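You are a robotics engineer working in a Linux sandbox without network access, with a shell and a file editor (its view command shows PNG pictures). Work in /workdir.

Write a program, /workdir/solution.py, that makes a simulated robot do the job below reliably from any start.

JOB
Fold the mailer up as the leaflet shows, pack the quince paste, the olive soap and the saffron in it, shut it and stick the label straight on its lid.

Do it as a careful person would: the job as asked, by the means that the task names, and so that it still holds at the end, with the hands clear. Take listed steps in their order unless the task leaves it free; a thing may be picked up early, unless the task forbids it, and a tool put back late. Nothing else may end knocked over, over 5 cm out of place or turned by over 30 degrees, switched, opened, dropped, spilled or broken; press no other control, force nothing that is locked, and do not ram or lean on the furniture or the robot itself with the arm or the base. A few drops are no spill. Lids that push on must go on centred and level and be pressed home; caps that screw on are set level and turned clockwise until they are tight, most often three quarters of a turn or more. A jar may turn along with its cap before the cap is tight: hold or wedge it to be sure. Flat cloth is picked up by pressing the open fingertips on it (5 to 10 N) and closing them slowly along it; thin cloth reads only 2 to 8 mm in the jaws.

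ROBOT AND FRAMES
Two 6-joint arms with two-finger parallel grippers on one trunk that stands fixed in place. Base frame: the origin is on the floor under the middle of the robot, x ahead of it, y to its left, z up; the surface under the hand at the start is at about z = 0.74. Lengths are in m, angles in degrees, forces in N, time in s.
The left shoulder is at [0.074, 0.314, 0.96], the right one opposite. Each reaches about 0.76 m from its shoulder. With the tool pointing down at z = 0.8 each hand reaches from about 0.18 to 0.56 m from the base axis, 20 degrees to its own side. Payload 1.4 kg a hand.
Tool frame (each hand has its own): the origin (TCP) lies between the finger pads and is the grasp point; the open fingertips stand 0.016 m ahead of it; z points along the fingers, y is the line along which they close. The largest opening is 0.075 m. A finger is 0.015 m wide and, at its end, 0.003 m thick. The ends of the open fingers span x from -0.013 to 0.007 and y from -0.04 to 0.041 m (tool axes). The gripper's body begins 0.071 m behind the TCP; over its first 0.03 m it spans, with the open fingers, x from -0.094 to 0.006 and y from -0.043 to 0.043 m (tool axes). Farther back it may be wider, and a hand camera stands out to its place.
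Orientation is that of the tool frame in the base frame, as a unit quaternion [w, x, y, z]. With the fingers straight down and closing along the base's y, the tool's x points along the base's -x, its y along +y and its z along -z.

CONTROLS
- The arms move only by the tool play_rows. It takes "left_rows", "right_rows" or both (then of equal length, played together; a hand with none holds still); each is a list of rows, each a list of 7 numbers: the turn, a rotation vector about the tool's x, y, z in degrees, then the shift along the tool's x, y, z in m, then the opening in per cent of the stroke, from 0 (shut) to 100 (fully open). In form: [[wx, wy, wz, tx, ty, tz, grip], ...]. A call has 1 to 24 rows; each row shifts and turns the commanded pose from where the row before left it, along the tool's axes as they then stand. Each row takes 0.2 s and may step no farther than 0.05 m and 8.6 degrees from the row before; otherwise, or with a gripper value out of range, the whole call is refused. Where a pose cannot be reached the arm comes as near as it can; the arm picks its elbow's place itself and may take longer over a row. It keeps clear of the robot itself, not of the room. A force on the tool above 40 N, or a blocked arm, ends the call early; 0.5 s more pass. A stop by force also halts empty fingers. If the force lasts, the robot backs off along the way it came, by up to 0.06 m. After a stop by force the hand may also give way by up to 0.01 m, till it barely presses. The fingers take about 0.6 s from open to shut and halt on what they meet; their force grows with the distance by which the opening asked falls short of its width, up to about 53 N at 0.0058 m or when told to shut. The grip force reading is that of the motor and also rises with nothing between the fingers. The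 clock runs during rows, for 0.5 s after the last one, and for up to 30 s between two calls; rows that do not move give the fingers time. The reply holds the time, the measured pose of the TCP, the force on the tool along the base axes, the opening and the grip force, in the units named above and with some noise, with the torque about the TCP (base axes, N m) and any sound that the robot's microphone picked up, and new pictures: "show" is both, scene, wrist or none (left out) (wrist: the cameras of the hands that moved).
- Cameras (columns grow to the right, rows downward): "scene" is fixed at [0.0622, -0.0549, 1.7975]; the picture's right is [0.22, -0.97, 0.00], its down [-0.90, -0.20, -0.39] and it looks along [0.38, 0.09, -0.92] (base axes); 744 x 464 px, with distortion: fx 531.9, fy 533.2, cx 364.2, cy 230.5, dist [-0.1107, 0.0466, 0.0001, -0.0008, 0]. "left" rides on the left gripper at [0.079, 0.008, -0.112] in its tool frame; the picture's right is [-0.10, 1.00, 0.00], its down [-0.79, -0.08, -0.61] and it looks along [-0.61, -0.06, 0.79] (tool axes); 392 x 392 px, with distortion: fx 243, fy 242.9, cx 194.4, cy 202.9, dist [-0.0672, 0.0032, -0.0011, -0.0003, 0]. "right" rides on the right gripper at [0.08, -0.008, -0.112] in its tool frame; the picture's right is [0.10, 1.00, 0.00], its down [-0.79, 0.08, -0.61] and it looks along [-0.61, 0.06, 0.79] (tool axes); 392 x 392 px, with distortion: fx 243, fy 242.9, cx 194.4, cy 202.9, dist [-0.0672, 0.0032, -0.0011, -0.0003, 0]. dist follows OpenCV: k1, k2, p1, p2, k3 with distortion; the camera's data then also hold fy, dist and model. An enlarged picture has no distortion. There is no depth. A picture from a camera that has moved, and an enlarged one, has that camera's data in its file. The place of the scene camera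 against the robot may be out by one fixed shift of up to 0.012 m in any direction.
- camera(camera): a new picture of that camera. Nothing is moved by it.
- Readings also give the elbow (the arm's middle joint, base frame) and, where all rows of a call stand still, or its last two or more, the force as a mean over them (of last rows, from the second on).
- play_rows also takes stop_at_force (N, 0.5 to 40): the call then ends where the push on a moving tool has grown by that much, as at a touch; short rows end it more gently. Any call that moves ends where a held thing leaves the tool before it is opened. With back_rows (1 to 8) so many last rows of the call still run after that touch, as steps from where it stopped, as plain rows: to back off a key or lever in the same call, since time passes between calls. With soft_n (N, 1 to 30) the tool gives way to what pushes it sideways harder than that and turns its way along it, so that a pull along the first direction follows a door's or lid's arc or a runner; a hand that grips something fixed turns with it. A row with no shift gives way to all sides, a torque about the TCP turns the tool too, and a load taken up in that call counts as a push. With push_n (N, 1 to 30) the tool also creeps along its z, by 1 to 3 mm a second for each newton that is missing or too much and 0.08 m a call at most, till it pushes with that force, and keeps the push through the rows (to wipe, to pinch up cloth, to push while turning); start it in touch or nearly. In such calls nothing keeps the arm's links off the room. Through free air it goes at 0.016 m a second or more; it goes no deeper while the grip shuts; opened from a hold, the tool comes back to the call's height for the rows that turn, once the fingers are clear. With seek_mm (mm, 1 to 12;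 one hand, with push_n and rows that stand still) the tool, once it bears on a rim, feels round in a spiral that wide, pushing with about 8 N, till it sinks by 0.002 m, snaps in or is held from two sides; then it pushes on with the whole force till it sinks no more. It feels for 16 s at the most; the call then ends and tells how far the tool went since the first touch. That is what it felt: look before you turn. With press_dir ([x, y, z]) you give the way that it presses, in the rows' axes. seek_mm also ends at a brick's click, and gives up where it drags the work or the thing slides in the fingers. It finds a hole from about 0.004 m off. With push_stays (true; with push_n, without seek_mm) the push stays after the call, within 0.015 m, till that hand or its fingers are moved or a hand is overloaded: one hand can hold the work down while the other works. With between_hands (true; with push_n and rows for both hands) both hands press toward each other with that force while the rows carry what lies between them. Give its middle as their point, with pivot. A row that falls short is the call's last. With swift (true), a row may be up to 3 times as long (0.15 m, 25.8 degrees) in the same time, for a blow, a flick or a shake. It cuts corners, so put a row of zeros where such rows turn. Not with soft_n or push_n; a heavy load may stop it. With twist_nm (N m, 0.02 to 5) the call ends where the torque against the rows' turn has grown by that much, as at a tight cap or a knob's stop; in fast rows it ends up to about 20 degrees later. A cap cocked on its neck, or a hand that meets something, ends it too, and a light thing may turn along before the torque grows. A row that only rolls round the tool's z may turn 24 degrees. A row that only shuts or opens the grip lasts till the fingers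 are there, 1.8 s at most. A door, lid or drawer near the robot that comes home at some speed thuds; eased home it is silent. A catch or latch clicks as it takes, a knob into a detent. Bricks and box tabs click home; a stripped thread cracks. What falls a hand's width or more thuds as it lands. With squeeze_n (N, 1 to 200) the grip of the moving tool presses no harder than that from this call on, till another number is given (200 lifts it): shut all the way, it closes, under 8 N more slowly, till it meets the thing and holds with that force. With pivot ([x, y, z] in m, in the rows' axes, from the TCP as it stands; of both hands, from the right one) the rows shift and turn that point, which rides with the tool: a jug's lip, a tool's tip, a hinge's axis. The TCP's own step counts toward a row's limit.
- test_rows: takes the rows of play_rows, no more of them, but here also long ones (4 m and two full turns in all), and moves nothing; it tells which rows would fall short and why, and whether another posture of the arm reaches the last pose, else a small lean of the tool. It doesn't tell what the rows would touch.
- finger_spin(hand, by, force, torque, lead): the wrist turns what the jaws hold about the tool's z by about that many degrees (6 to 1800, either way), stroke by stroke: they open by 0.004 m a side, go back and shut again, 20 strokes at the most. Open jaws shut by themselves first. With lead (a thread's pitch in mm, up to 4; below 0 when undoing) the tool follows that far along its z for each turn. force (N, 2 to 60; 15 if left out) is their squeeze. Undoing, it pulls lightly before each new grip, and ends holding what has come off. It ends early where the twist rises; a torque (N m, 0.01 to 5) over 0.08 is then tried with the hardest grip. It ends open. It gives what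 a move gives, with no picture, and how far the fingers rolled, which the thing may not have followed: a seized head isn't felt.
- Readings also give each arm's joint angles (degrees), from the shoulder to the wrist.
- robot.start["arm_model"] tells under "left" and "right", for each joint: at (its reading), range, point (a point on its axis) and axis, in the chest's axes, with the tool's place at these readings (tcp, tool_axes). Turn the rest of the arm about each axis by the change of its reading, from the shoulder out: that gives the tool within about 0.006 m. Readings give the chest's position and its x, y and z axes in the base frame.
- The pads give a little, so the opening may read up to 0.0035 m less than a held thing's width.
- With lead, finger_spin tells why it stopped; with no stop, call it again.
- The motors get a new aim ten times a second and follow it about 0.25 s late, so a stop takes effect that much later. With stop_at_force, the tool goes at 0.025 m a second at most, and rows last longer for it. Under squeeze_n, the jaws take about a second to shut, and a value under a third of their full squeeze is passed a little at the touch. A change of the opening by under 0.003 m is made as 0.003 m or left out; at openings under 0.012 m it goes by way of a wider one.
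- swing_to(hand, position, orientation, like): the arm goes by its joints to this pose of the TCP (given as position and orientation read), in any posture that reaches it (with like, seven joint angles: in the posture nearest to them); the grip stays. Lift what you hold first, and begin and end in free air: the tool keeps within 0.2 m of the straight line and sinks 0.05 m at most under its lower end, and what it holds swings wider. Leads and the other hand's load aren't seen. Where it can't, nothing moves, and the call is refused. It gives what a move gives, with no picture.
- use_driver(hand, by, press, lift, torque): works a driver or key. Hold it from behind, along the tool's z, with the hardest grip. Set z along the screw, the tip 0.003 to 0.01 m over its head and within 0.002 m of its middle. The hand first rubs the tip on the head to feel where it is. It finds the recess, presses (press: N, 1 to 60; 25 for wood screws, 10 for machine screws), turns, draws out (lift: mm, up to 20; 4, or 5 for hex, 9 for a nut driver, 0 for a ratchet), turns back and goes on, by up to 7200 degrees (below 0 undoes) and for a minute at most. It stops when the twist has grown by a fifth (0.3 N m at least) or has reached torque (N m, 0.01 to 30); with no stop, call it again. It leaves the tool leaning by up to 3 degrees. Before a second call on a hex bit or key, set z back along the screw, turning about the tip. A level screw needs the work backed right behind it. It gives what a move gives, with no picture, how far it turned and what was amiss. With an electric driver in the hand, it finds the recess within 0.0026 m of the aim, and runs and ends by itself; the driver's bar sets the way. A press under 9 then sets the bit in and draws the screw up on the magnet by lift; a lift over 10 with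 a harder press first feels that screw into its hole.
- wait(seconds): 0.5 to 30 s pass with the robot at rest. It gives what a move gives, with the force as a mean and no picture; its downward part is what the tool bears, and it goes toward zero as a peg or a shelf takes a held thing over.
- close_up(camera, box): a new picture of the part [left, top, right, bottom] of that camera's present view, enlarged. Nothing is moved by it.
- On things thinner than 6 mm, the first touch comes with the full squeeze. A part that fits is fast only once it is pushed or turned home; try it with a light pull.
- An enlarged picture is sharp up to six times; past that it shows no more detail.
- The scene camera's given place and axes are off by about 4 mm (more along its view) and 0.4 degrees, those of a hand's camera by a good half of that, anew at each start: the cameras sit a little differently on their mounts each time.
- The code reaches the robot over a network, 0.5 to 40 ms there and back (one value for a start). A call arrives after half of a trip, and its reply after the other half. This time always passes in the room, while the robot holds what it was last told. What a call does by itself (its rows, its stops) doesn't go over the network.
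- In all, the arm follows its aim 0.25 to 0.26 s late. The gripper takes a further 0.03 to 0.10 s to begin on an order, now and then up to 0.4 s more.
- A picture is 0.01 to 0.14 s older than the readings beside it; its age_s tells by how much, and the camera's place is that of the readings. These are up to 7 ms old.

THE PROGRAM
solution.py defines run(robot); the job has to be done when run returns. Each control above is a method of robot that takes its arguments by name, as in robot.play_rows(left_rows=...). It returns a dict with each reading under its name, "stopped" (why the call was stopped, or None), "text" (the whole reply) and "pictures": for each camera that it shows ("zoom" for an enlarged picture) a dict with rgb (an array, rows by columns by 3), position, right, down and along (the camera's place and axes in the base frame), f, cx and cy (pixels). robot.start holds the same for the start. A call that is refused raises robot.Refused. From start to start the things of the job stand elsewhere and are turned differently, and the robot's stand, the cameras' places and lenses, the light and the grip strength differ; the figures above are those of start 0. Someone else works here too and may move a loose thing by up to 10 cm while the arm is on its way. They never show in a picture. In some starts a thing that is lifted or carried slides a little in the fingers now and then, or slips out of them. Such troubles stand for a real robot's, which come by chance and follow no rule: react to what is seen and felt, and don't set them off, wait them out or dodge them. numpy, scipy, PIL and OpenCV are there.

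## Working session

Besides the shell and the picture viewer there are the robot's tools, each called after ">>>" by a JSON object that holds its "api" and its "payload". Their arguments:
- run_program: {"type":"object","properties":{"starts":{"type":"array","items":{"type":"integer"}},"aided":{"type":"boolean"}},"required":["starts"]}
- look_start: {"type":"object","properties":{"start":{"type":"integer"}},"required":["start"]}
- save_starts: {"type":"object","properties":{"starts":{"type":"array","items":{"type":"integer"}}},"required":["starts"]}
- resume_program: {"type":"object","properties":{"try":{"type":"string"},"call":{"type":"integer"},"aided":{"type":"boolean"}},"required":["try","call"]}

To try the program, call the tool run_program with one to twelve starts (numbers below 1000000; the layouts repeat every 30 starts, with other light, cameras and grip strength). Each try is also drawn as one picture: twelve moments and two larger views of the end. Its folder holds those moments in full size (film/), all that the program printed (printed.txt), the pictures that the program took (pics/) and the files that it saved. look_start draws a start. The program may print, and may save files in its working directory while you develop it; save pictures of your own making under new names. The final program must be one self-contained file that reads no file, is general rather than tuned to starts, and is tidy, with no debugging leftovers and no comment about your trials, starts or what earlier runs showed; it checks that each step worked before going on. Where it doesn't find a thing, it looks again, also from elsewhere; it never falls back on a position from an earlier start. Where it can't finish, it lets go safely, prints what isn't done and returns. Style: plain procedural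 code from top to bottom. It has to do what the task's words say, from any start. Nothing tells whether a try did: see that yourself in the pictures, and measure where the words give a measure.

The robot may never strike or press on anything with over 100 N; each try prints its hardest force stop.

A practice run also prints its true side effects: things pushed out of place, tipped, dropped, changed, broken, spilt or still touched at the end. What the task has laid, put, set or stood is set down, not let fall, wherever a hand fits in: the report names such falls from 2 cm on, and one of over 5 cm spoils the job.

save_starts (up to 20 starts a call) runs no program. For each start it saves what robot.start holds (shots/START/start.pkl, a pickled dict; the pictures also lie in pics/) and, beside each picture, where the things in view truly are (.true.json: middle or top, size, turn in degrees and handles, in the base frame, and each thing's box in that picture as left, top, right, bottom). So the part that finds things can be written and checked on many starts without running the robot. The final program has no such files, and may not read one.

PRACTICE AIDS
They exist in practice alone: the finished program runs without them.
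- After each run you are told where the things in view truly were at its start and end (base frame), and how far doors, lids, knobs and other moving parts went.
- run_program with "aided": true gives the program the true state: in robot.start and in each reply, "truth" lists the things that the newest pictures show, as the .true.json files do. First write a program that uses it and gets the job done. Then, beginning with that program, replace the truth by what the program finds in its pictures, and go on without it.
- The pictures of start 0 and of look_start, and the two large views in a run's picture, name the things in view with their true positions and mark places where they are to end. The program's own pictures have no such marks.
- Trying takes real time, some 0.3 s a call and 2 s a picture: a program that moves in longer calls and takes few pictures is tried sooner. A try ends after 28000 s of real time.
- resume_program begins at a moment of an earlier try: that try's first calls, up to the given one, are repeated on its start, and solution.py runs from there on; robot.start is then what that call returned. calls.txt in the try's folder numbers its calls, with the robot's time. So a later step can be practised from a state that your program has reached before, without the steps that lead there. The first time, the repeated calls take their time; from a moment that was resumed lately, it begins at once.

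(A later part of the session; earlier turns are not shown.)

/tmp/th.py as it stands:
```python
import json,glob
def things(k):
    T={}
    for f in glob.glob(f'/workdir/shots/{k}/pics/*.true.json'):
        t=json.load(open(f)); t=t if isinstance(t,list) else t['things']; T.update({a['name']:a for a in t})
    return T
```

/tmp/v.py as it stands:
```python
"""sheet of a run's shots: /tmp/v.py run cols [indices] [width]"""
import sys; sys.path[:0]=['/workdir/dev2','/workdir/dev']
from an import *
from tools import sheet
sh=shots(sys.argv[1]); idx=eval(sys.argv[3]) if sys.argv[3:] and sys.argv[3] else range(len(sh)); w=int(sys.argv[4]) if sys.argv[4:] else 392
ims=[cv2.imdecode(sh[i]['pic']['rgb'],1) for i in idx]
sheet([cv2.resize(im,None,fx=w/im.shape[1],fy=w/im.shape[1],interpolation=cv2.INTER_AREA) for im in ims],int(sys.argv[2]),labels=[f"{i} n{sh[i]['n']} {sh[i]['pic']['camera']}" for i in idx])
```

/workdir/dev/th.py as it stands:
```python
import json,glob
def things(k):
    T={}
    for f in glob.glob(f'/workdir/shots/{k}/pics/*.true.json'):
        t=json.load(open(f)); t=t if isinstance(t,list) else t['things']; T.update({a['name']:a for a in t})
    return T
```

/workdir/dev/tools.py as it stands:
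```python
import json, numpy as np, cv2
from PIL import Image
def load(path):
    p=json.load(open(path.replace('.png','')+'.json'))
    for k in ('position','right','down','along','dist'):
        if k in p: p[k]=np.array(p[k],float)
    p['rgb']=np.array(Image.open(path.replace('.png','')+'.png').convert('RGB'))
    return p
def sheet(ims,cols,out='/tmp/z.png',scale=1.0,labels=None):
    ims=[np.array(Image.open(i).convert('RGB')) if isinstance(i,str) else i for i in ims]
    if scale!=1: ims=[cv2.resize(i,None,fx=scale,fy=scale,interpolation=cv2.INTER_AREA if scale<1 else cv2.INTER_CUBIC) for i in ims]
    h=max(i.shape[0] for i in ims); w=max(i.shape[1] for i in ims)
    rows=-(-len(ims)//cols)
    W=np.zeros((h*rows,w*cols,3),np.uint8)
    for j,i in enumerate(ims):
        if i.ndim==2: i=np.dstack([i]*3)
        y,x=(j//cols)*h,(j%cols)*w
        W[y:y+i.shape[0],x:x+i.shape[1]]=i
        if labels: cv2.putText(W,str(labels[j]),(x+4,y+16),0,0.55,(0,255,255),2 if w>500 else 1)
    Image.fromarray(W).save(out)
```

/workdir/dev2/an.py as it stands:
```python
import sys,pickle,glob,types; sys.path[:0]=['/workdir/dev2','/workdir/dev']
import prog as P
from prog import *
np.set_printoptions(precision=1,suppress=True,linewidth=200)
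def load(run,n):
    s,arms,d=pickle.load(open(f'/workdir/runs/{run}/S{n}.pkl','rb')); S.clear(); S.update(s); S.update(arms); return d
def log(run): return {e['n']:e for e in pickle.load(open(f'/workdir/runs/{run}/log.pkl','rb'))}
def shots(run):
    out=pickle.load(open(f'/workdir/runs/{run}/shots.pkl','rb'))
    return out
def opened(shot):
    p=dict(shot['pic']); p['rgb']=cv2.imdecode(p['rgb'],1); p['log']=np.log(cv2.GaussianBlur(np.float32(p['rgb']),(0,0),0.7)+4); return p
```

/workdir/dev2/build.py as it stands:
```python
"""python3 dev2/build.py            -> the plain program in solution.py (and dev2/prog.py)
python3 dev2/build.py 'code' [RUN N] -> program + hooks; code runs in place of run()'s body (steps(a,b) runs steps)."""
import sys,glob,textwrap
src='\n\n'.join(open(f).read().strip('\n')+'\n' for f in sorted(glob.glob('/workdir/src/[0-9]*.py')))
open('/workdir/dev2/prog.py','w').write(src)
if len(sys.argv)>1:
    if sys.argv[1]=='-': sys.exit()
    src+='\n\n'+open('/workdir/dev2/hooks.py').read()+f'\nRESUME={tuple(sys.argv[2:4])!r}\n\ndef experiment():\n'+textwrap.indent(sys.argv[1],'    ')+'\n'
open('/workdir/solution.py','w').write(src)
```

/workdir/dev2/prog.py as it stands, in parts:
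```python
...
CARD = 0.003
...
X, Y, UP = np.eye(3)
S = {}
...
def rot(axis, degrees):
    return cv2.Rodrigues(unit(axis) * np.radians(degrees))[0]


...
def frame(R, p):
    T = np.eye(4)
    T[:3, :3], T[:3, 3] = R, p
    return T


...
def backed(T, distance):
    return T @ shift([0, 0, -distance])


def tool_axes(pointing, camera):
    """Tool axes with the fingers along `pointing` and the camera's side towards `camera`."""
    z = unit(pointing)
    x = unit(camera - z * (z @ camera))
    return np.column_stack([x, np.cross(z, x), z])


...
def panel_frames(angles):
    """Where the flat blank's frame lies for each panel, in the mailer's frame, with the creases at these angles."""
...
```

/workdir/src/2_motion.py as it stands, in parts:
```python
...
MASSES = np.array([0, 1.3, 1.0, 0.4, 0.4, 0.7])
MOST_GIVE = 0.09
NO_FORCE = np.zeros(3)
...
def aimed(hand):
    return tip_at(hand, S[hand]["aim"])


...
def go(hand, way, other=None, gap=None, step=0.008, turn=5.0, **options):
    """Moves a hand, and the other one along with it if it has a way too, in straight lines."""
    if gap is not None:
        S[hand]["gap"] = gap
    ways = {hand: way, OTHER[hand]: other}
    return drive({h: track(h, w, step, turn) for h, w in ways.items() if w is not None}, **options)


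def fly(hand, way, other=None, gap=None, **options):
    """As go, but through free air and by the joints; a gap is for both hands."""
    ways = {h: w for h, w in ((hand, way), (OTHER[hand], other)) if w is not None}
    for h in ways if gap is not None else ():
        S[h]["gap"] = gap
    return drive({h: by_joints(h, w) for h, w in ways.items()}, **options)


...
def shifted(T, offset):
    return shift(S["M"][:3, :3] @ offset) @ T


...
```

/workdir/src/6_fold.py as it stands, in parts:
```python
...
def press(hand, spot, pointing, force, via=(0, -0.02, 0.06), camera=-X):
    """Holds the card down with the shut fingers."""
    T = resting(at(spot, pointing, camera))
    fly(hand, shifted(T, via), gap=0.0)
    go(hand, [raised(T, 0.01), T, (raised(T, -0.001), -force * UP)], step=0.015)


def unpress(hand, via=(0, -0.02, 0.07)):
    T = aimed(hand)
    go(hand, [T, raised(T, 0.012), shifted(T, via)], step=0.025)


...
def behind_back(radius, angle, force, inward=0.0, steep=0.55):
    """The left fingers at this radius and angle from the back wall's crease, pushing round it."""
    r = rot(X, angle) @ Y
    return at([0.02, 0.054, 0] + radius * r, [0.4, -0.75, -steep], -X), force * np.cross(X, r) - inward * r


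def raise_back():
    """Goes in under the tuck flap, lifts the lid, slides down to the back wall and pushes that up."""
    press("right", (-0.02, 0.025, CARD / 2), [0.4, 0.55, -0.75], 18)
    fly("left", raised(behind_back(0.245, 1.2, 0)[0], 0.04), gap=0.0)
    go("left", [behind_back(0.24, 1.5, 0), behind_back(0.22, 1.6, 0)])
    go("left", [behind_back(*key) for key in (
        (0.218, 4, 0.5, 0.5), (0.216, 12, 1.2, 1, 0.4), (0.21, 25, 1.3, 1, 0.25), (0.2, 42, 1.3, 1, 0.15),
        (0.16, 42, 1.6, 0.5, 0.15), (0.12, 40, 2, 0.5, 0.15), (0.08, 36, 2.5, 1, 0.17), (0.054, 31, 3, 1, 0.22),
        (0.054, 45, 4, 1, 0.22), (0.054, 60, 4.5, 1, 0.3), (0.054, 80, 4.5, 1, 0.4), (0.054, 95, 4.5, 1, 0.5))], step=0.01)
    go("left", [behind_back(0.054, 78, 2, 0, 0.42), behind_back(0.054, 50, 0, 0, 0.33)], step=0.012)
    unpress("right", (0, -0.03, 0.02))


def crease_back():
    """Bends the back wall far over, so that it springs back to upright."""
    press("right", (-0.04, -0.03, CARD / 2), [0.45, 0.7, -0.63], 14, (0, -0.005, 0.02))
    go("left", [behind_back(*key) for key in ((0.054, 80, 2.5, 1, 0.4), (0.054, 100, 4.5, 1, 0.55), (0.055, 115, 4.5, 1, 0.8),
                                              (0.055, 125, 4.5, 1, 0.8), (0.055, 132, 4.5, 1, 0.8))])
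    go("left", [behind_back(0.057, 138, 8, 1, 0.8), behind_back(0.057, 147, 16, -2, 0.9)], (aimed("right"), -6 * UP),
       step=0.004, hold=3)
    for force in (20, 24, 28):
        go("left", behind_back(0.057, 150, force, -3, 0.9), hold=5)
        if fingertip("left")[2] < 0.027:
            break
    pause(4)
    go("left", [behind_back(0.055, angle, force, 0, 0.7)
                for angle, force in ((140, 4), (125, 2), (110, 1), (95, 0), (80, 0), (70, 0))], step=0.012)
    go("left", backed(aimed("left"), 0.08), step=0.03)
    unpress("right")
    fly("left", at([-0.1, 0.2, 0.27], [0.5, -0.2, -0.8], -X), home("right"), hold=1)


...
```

>>> {"api": "resume_program", "payload": {"try": "076_start10", "call": 244, "aided": true}}

```text
start 10: the program ran to its end; ended at 483 s after 24 calls; force stops 0; side effects: parcel front is still touched; parcel right front ear is still touched; picture: runs/083_start10/film.png
truly, at the start (base frame, m): mailer middle [0.517, 0.128, 0.741], turned 13.0 degrees; quince paste middle [0.433, 0.536, 0.749], turned 103.0 degrees; mailer inside top [0.516, 0.132, 0.743], turned 13.0 degrees; olive soap middle [0.586, 0.528, 0.749], turned -175.0 degrees; saffron middle [0.407, -0.254, 0.748], turned -112.0 degrees; label middle [0.505, -0.18, 0.815], turned -90.0 degrees; mailer left inner wall middle [0.325, 0.085, 0.741], turned to 0.0 degrees (shut 90.0, open 0.0); mailer left wall top middle [0.359, 0.092, 0.741], turned to 0.0 degrees (shut 90.0, open 0.0); mailer left lid wing middle [0.376, 0.272, 0.741], turned to 0.0 degrees (shut 90.0, open 0.0); mailer left front ear middle [0.425, 0.02, 0.741], turned to -0.0 degrees (shut 90.0, open 0.0); mailer left back ear middle [0.387, 0.186, 0.741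], turned to 0.0 degrees (shut 90.0, open 0.0); mailer left outer wall middle [0.394, 0.1, 0.741], turned to -0.0 degrees (shut 90.0, open 0.0); mailer lid middle [0.479, 0.295, 0.741], turned to -0.0 degrees (shut 90.0, open 0.0); mailer tuck flap middle [0.462, 0.374, 0.741], turned to -0.0 degrees (shut 90.0, open 0.0); mailer back wall middle [0.498, 0.212, 0.741], turned to -0.0 degrees (shut 90.0, open 0.0); mailer front wall middle [0.536, 0.044, 0.741], turned to 0.0 degrees (shut 90.0, open 0.0)
truly, at the end (base frame, m): mailer middle [0.41, 0.158, 0.742], turned -96.0 degrees; quince paste middle [0.433, 0.536, 0.749], turned 103.0 degrees; mailer inside top [0.414, 0.157, 0.743], turned -96.0 degrees; olive soap middle [0.586, 0.528, 0.749], turned -175.0 degrees; saffron middle [0.407, -0.254, 0.748], turned -112.0 degrees; label middle [0.505, -0.18, 0.815], turned -90.0 degrees; mailer right front ear middle [0.361, 0.058, 0.774], turned to 51.3 degrees (shut 90.0, open 0.0); mailer right outer wall middle [0.396, 0.032, 0.742], turned to 0.0 degrees (shut 90.0, open 0.0); mailer left front ear middle [0.358, 0.276, 0.772], turned to -22.6 degrees (shut 90.0, open 0.0); mailer front wall middle [0.354, 0.164, 0.774], turned to 86.6 degrees (shut 90.0, open 0.0); mailer right back ear middle [0.452, 0.038, 0.773], turned to 4.3 degrees (shut 90.0, open 0.0); mailer right wall top middle [0.392, -0.003, 0.743], turned to 18.1 degrees (shut 90.0, open 0.0); mailer left outer wall middle [0.424, 0.283, 0.742], turned to 0.6 degrees (shut 90.0, open 0.0); mailer right inner wall middle [0.388, -0.037, 0.753], turned to -1.1 degrees (shut 90.0, open 0.0); mailer back wall middle [0.467, 0.151, 0.774], turned to 84.7 degrees (shut 90.0, open 0.0); mailer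 right lid wing middle [0.473, 0.044, 0.856], turned to 1.5 degrees (shut 90.0, open 0.0)
truly, parts that move: mailer left inner wall turns from 90 (shut) to 0 (open) degrees: 0 at the start, 0 to 0 on the way, -0 at the end; mailer left wall top turns from 90 (shut) to 0 (open) degrees: 0 at the start, 0 to 1.9 on the way, 1.2 at the end; mailer left lid wing turns from 90 (shut) to 0 (open) degrees: 0 at the start, 0 to 0.1 on the way, 0.1 at the end; mailer left front ear turns from 90 (shut) to 0 (open) degrees: -0 at the start, -48.1 to 0.1 on the way, -22.6 at the end; mailer left back ear turns from 90 (shut) to 0 (open) degrees: 0 at the start, -70 to 0.1 on the way, -37.3 at the end; mailer left outer wall turns from 90 (shut) to 0 (open) degrees: -0 at the start, -0 to 8.2 on the way, 0.6 at the end; mailer lid turns from 90 (shut) to 0 (open) degrees: -0 at the start, -32 to 11.7 on the way, -12.7 at the end; mailer tuck flap turns from 90 (shut) to 0 (open) degrees: -0 at the start, -0 to 55.8 on the way, 19.6 at the end
```

```bash
cd /workdir; r=$(ls runs | tail -1); cat runs/$r/log.txt | cut -c1-200; python3 /tmp/v.py $r 5 "" 330
```

```text
M(422,155,-96.2) t0 mine[2.0,0.4,-0.6] ba85 fr87 LBE-37 LFE-23 li-11 RBE4 RFE45 RT18 tu20
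M(422,155,-96.2) t0 mine[2.0,0.4,-0.6] ba85 fr87 LBE-37 LFE-23 li-11 RBE4 RFE39 RT18 tu20
M(422,155,-96.2) t0 mine[2.0,0.4,-0.6] ba85 fr87 LBE-37 LFE-23 li-11 RBE4 RFE51 RT18 tu20
== end @268 483s real 40s cpu 1s M(422,155,-96.2) t0 mine[2.0,0.4,-0.6] ba85 fr87 LBE-37 LFE-23 li-11 RBE4 RFE51 RT18 tu20
```

View /tmp/z.png

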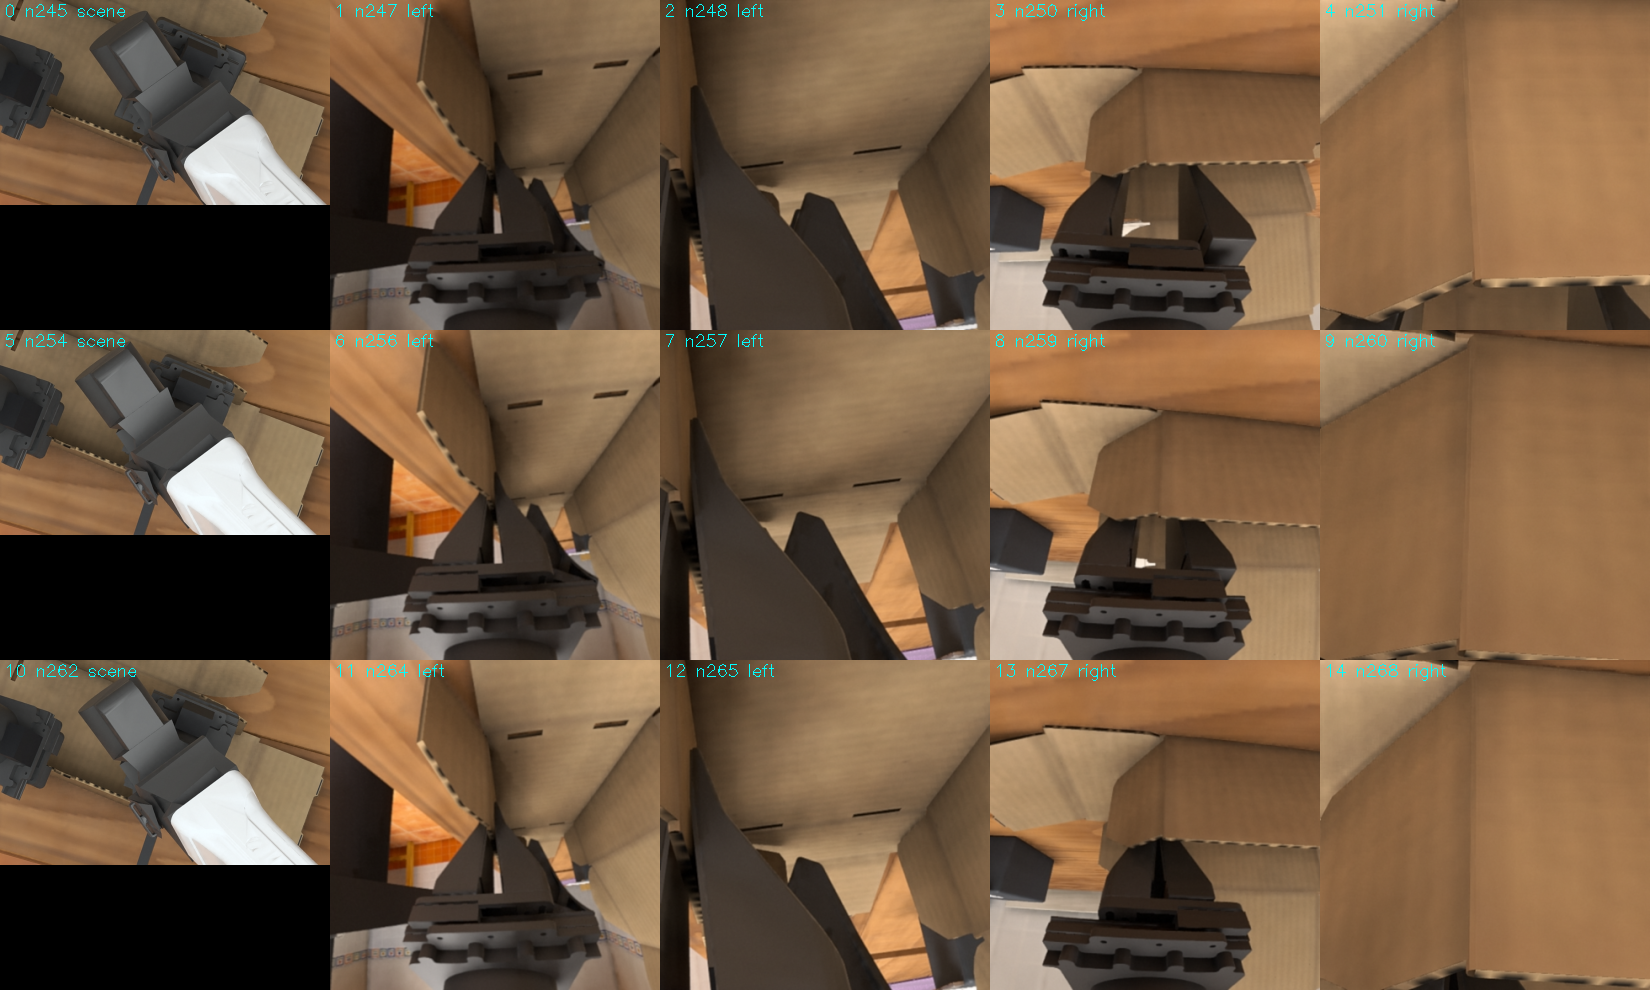

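```bash
cd /workdir
python3 - <<'EOF'
p='/workdir/src/6_fold.py'; s=open(p).read()
a=s.index('def raise_back():'); b=s.index('def crease_back():')
s=s[:a]+'''def raise_back():
    """Pinches the tuck flap and draws it up, pulling the lid taut, so that only the back wall's crease gives."""
    def grip(angle, pull=0.0, bend=0.0, gap=0.0):
        F = panel_frames({"back": angle, "tuck": np.interp(angle, [0, 60], [30, 5])})["tuck"]
        r = rot(X, angle) @ Y
        return S["M"] @ F @ frame(tool_axes([0.5, -0.87, 0], -X), [-0.015, 0.2567, 0]), pull * r + bend * np.cross(X, r), gap
    press("right", (-0.02, 0.025, CARD / 2), [0.15, 0.4, -0.9], 20)
    start = grip(0)[0]
    fly("left", shifted(start, [-0.01, 0.04, 0.03]), gap=0.02)
    go("left", [shifted(start, [-0.005, 0.035, 0.002]), start], hold=1)
    go("left", start, gap=0.0, squeeze_n=200, hold=1)
    go("left", [grip(0, 3), grip(4, 5, 0.5), *(grip(angle, 5, 1.4) for angle in range(12, 105, 10))],
       (aimed("right"), -20 * UP - 2 * Y), step=0.016, hold=3)
    go("left", [grip(90, 1, 0.7), grip(75, 0, 0.3), grip(58)], step=0.025)
    go("left", [grip(58, gap=0.02)] * 2 + [backed(grip(58)[0], 0.045)], step=0.02)
    fly("left", behind_back(0.25, 35, 0, 0, 0.4)[0], gap=0.0)
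    go("left", [behind_back(0.14, 30, 0, 0, 0.3), behind_back(0.054, 40, 0, 0, 0.3)], step=0.025)
    unpress("right", (0, -0.03, 0.02))


'''+s[b:]
open(p,'w').write(s)
p='/workdir/src/2_motion.py'; s=open(p).read()
s=s.replace("MOST_GIVE = 0.09","MOST_GIVE = 0.08")
open(p,'w').write(s)
EOF
python3 dev2/build.py -; python3 dev2/fake.py "range(0,30,6)" 1 5 3.5 | cut -c1-250
python3 dev2/build.py 'r=call("test_rows",left_rows=[[0,0,0,0,0,0.01,100]]*3,right_rows=[[0,0,0,0.04,0,0.01,100]]*3); say({k:v for k,v in r.items()})
r=call("test_rows",left_rows=[[0,0,0,0.05,0,0.0,100]]*12); say({k:v for k,v in r.items()})
steps(4,5,cheat=True)' 076_start0 118
```

```text
0  21 52 90 147 calls 60 views [3, 3, 3, 3] drags 2 [('olive soap', ('left', 180, 35), [0.38, 0.49])] cpu 2
6  19 66 104 161 calls 65 views [3, 3, 3, 3] drags 3 [('quince paste', ('left', 0, 20), [0.38, 0.49])] cpu 2
12  41 104 141 198 calls 80 views [3, 3, 3, 3] drags 4 [('olive soap', ('left', 270, 55), [0.38, 0.49]), ('quince paste', ('left', 0, 20), [0.48, 0.49])] cpu 3
18  37 100 137 194 calls 80 views [3, 3, 3, 3] drags 4 [('olive soap', ('left', 90, 20), [0.38, 0.49]), ('quince paste', ('left', 0, 20), [0.48, 0.49])] cpu 2
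24  42 103 140 197 calls 80 views [3, 3, 3, 3] drags 4 [('olive soap', ('left', 0, 20), [0.38, 0.49]), ('quince paste', ('left', 0, 20), [0.48, 0.49])] cpu 2
```

>>> {"api": "resume_program", "payload": {"try": "076_start0", "call": 118, "aided": true}}

```text
start 0: the program ran to its end; ended at 256 s after 30 calls; force stops 0; side effects: none; picture: runs/084_start0/film.png
truly, at the start (base frame, m): mailer middle [0.369, 0.075, 0.741], turned -60.0 degrees; quince paste middle [0.47, 0.502, 0.749], turned 112.0 degrees; mailer inside top [0.372, 0.077, 0.743], turned -60.0 degrees; olive soap middle [0.623, 0.391, 0.749], turned -141.0 degrees; saffron middle [0.456, -0.208, 0.748], turned 3.0 degrees; label middle [0.535, -0.246, 0.815], turned -104.0 degrees; mailer left inner wall middle [0.271, 0.246, 0.741], turned to 0.0 degrees (shut 90.0, open 0.0); label feeder middle [0.575, -0.255, 0.777], turned -104.0 degrees; mailer left wall top middle [0.288, 0.215, 0.741], turned to 0.0 degrees (shut 90.0, open 0.0); mailer left lid wing middle [0.465, 0.252, 0.741], turned to 0.0 degrees (shut 90.0, open 0.0); mailer left back ear middle [0.386, 0.216, 0.741], turned to 0.0 degrees (shut 90.0, open 0.0); mailer right front ear middle [0.351, -0.066, 0.741], turned to -0.0 degrees (shut 90.0, open 0.0); mailer left outer wall middle [0.306, 0.184, 0.741], turned to -0.0 degrees (shut 90.0, open 0.0); mailer right inner wall middle [0.467, -0.096, 0.741], turned to 0.0 degrees (shut 90.0, open 0.0)
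truly, at the end (base frame, m): mailer middle [0.408, 0.087, 0.741], turned -6.0 degrees; quince paste middle [0.47, 0.502, 0.749], turned 112.0 degrees; mailer inside top [0.408, 0.091, 0.743], turned -6.0 degrees; olive soap middle [0.39, 0.483, 0.749], turned -149.0 degrees; saffron middle [0.456, -0.208, 0.748], turned 3.0 degrees; label middle [0.535, -0.246, 0.815], turned -104.0 degrees; mailer tuck flap middle [0.415, 0.154, 0.938], turned to 15.0 degrees (shut 90.0, open 0.0); mailer left lid wing middle [0.309, 0.158, 0.858], turned to 0.1 degrees (shut 90.0, open 0.0); mailer lid middle [0.414, 0.147, 0.858], turned to -12.6 degrees (shut 90.0, open 0.0); mailer left back ear middle [0.307, 0.165, 0.773], turned to -37.6 degrees (shut 90.0, open 0.0); label feeder middle [0.575, -0.255, 0.777], turned -104.0 degrees; mailer right lid wing middle [0.52, 0.136, 0.858], turned to 0.0 degrees (shut 90.0, open 0.0); mailer back wall middle [0.413, 0.139, 0.774], turned to 92.4 degrees (shut 90.0, open 0.0); mailer front wall middle [0.399, 0.004, 0.754], turned to 23.7 degrees (shut 90.0, open 0.0); mailer left front ear middle [0.286, 0.016, 0.754], turned to 0.0 degrees (shut 90.0, open 0.0); mailer left outer wall middle [0.283, 0.1, 0.742], turned to 0.1 degrees (shut 90.0, open 0.0)
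truly, parts that move: mailer left inner wall turns from 90 (shut) to 0 (open) degrees: 0 at the start, 0 to 0 on the way, -0 at the end; mailer left wall top turns from 90 (shut) to 0 (open) degrees: 0 at the start, 0 to 0 on the way, 0 at the end; mailer left lid wing turns from 90 (shut) to 0 (open) degrees: 0 at the start, 0 to 0.1 on the way, 0.1 at the end; mailer left back ear turns from 90 (shut) to 0 (open) degrees: 0 at the start, -70.5 to 0.1 on the way, -37.6 at the end; mailer right front ear turns from 90 (shut) to 0 (open) degrees: -0 at the start, -0 to 0.1 on the way, 0.1 at the end; mailer left outer wall turns from 90 (shut) to 0 (open) degrees: -0 at the start, -0 to 0.5 on the way, 0.1 at the end; mailer right inner wall turns from 90 (shut) to 0 (open) degrees: 0 at the start, 0 to 0 on the way, -0 at the end; mailer left front ear turns from 90 (shut) to 0 (open) degrees: -0 at the start, -0 to -0 on the way, 0 at the end
```

```bash
cd /workdir; r=$(ls runs | tail -1); cat runs/$r/log.txt | cut -c1-700; cut -c1-220 runs/$r/calls_log.txt
```

```text
{'stopped': None, 'text': 'every row is in reach', 'every row is in reach': '', 'truth': [{'name': 'mailer', 'centre': [0.408, 0.094, 0.742], 'size': [0.186, 0.108, 0.003], 'yaw': -4.0, 'tilt': 0, 'foot_top_z': [0.74, 0.743]}, {'name': 'quince paste', 'centre': [0.47, 0.502, 0.749], 'size': [0.075, 0.048, 0.018], 'yaw': 112.0, 'tilt': 0, 'foot_top_z': [0.74, 0.758]}, {'name': 'mailer inside', 'top': [0.408, 0.098, 0.743], 'size': [0.142, 0.081], 'yaw': -4.0}, {'name': 'olive soap', 'centre': [0.39, 0.487, 0.749], 'size': [0.06, 0.04, 0.018], 'yaw': -149.0, 'tilt': 0, 'foot_top_z': [0.74, 0.758]}, {'name': 'saffron', 'centre': [0.456, -0.208, 0.748], 'size': [0.052, 0.036, 0.017], 'yaw': 3.0,
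{'stopped': None, 'text': "left hand would fall short: row 3, 4, 5, 6, 7, 8, 9, 10, 11, 12 (row 3: the arm would meet the robot's body; short by 0.009 m and 0.0 degrees; no clear posture reaches the last pose from here)", 'left hand would fall short': "row 3, 4, 5, 6, 7, 8, 9, 10, 11, 12 (row 3: the arm would meet the robot's body; short by 0.009 m and 0.0 degrees; no clear posture reaches the last pose from here)", 'truth': [{'name': 'mailer', 'centre': [0.408, 0.094, 0.742], 'size': [0.186, 0.108, 0.003], 'yaw': -4.0, 'tilt': 0, 'foot_top_z': [0.74, 0.743]}, {'name': 'quince paste', 'centre': [0.47, 0.502, 0.749], 'size': [0.075, 0.048, 0.018], 'yaw': 112.0, 'tilt': 0, 'foot_top_z': [0.74,
== 4 fold_back_wall @120 194s real 1s cpu 1s
.raise_back() @120-132 227s M(405,97,-5.1) t0 mine[-0.2,2.0,1.0] ba43 fr24 tu17
.crease_back() @132-143 253s M(405,92,-6.1) t0 mine[-0.7,7.0,2.0] ba92 fr24 LBE-38 li-13 RBE-38 tu15
== end @148 256s real 115s cpu 1s M(405,92,-6.1) t0 mine[-0.0,-0.0,0.0] ba92 fr24 LBE-38 li-13 RBE-38 tu15
121 200s press:1110 |r p[-17,9,64] e[-3,2,0] F[-2,-3,1] g0 |M(405,99,-4.1) t0 mine[0.0,0.0,0.0] fr24 tu24
122 202s press:1111 |r p[-16,25,3] e[-2,-2,1] F[-2,-1,14] g0 |M(405,99,-4.1) t0 mine[0.0,0.0,0.0] fr24 tu24
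123 205s raise_back:1196 |l p[-24,295,45] e[1,3,-2] F[0,0,0] g20 |M(405,99,-4.1) t0 mine[0.0,0.0,0.0] fr24 tu24
124 208s raise_back:1197 |l p[-14,253,18] e[1,1,2] F[1,1,-1] g20 |M(405,95,-5.1) t0 mine[-0.3,4.0,1.0] fr24 tu25
125 209s raise_back:1198 |l p[-13,252,20] e[2,0,4] F[0,2,-1] g2 |M(405,95,-5.1) t0 mine[-0.3,4.0,1.0] fr24 tu28
126 214s raise_back:1199 |l p[-13,96,199] e[2,6,1] F[0,3,-2] g2 |r p[-15,23,4] e[-1,-4,1] F[-2,0,10] g0 |M(405,99,-4.1) t0 mine[0.0,0.0,0.0] ba73 fr24 li7 tu5
127 217s raise_back:1199 |l p[-13,33,203] e[2,24,5] F[1,10,-4] g2 |r p[-16,21,5] e[-2,-6,2] F[-1,0,12] g0 |M(404,97,-3.1) t0 mine[0.9,2.0,-1.0] ba89 fr24 li5 tu17
128 219s raise_back:1201 |l p[-12,164,171] e[3,5,-2] F[1,1,3] g2 |M(405,96,-5.1) t0 mine[-0.3,3.0,1.0] ba55 fr24 tu8
129 221s raise_back:1202 |l p[-37,176,211] e[0,0,2] F[0,0,-2] g20 |M(405,96,-5.1) t0 mine[-0.3,3.0,1.0] ba40 fr24 tu17
130 223s raise_back:1203 |l p[21,259,143] e[1,0,-1] F[-2,-4,1] g0 |M(405,96,-5.1) t0 mine[-0.3,3.0,1.0] ba40 fr24 tu17
131 226s raise_back:1204 |l p[20,97,33] e[0,1,-1] F[0,1,2] g0 |M(405,96,-5.1) t0 mine[-0.3,3.0,1.0] ba43 fr24 tu17
132 227s unpress:1116 |r p[-12,-1,24] e[2,2,2] F[3,3,-1] g0 |M(405,97,-5.1) t0 mine[-0.2,2.0,1.0] ba43 fr24 tu17
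133 229s press:1110 |r p[-34,-35,27] e[1,0,1] F[2,2,-4] g0 |M(405,96,-5.1) t0 mine[-0.3,3.0,1.0] ba43 fr24 tu17
134 231s press:1111 |r p[-36,-32,3] e[-1,-3,-1] F[0,0,10] g0 |M(405,96,-5.1) t0 mine[-0.3,3.0,1.0] ba43 fr24 tu17
135 234s crease_back:1211 |l p[19,19,38] e[-1,2,-3] F[-1,4,6] g0 |M(405,96,-5.1) t0 mine[-0.3,3.0,1.0] ba135 fr24 tu17
136 236s crease_back:1213 |l p[20,9,32] e[0,3,1] F[-1,12,13] g0 |r p[-36,-30,5] e[-2,-1,0] F[-1,-4,4] g0 |M(405,92,-6.1) t0 mine[-0.7,7.0,2.0] ba145 fr24 LBE-22 li-9 RBE-22 tu17
137 238s crease_back:1216 |l p[20,7,30] e[0,2,2] F[0,12,18] g0 |M(405,92,-6.1) t0 mine[-0.7,7.0,2.0] ba148 fr24 LBE-29 li-14 RBE-29 tu17
138 240s crease_back:1216 |l p[20,3,26] e[0,-2,-2] F[4,12,18] g0 |M(405,92,-6.1) t0 mine[-0.7,7.0,2.0] ba154 fr24 LBE-54 li-23 RBE-54 tu17
139 244s pause:424 |M(405,92,-6.1) t0 mine[-0.7,7.0,2.0] ba159 fr24 LBE-70 li-30 RBE-70 tu17
140 247s crease_back:1220 |l p[20,75,51] e[0,2,-1] F[-2,-2,1] g0 |M(405,92,-6.1) t0 mine[-0.7,7.0,2.0] ba92 fr24 LBE-38 li-13 RBE-38 tu17
141 248s crease_back:1222 |l p[-9,128,101] e[0,1,-1] F[-1,-2,-2] g0 |M(405,92,-6.1) t0 mine[-0.7,7.0,2.0] ba92 fr24 LBE-38 li-13 RBE-38 tu15
142 250s unpress:1116 |r p[-33,-49,75] e[1,1,1] F[2,3,-3] g0 |M(405,92,-6.1) t0 mine[-0.7,7.0,2.0] ba92 fr24 LBE-38 li-13 RBE-38 tu15
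143 253s crease_back:1224 |l p[-101,199,273] e[-1,-1,3] F[0,-1,-2] g0 |r p[-61,-345,190] e[0,-1,1] F[0,0,-2] g0 |M(405,92,-6.1) t0 mine[-0.7,7.0,2.0] ba92 fr24 LBE-38 li-13 RBE-38 tu15
145 255s pause:424 |M(405,92,-6.1) t0 mine[-0.7,7.0,2.0] ba92 fr24 LBE-38 li-13 RBE-38 tu15
147 256s pause:424 |M(405,92,-6.1) t0 mine[-0.7,7.0,2.0] ba92 fr24 LBE-38 li-13 RBE-38 tu15
```

```bash
cd /workdir
grep -h "blocked\|force" runs/076_*/log.txt | cut -c1-250 | head; sed -n '/^def drive/,/^def go/p' src/2_motion.py; python3 /tmp/v.py 076_start15 4 "list(range(len(sh)))[-12:]" 392; tail -5 runs/076_start15/log.txt | cut -c1-200
```

```text
  !! 120 press:1109 stopped in row 8 (right hand): the arm was blocked (hand on something outside); the commanded pose is now the measured one  
.raise_back() @118-120 TROUBLE stopped in row 8 (right hand): the arm was blocked (hand on something outside); the commanded pose is now the measured one M(405,99,-4.1) t0 mine[0.0,0.0,0.0] fr24 tu24
TROUBLE stopped in row 8 (right hand): the arm was blocked (hand on something outside); the commanded pose is now the measured one ['fold_back_wall:1219', 'raise_back:1188', 'press:1109', 'go:411', 'drive:402']
  !! 145 press:1109 stopped in row 4 (right hand): the arm was blocked; the commanded pose is now the measured one  
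.crease_back() @143-145 TROUBLE stopped in row 4 (right hand): the arm was blocked; the commanded pose is now the measured one M(404,74,-8.7) t4 mine[2.4,29.7,5.0] ba4 fr23 li25 tu146
TROUBLE stopped in row 4 (right hand): the arm was blocked; the commanded pose is now the measured one ['fold_back_wall:1220', 'crease_back:1201', 'press:1109', 'go:411', 'drive:402']
def drive(paths, hold=0, **options):
    """Plays the hands' rows together, the last of them `hold` more times, and returns what the robot said."""
    total, done, said = max(map(len, paths.values())) + hold, 0, ""
    while done < total:
        span = range(done, min(done + 24, total))
        rows = {hand + "_rows": [next_row(hand, *path[min(k, len(path) - 1)]) for k in span]
                for hand, path in paths.items()}
        reply = call("play_rows", **rows, **options)
        said, stopped, done = said + reply["text"], reply["stopped"] or "", span.stop
        if "held thing" in stopped and S["load"] not in paths:
            done = span.start + int(re.search(r"row (\d+)", stopped).group(1)) - 1
            for hand in paths:
                S[hand]["command"] = read_pose(hand)
        elif stopped or "out of reach" in reply["text"]:
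            for hand in paths:
                start_afresh(hand)
            raise (Slip if "held thing" in stopped else Trouble)(stopped or "a move fell short")
    return said


def go(hand, way, other=None, gap=None, step=0.008, turn=5.0, **options):
== 1 clear_table @33 43s real 66s cpu 6s
.find(label) @33-35 43s (399,-235,-119.1) off[-0.5,-0.5,-0.1]
.find(olive soap) @35-48 TROUBLE the olive soap is not to be seen M(409,-32,-8.9) t0 mine[0.0,0.0,-0.0] 
TROUBLE the olive soap is not to be seen ['clear_table:1000', 'find:821']
== end @51 63s real 95s cpu 7s M(409,-32,-8.9) t0 mine[0.0,0.0,-0.0] 
```

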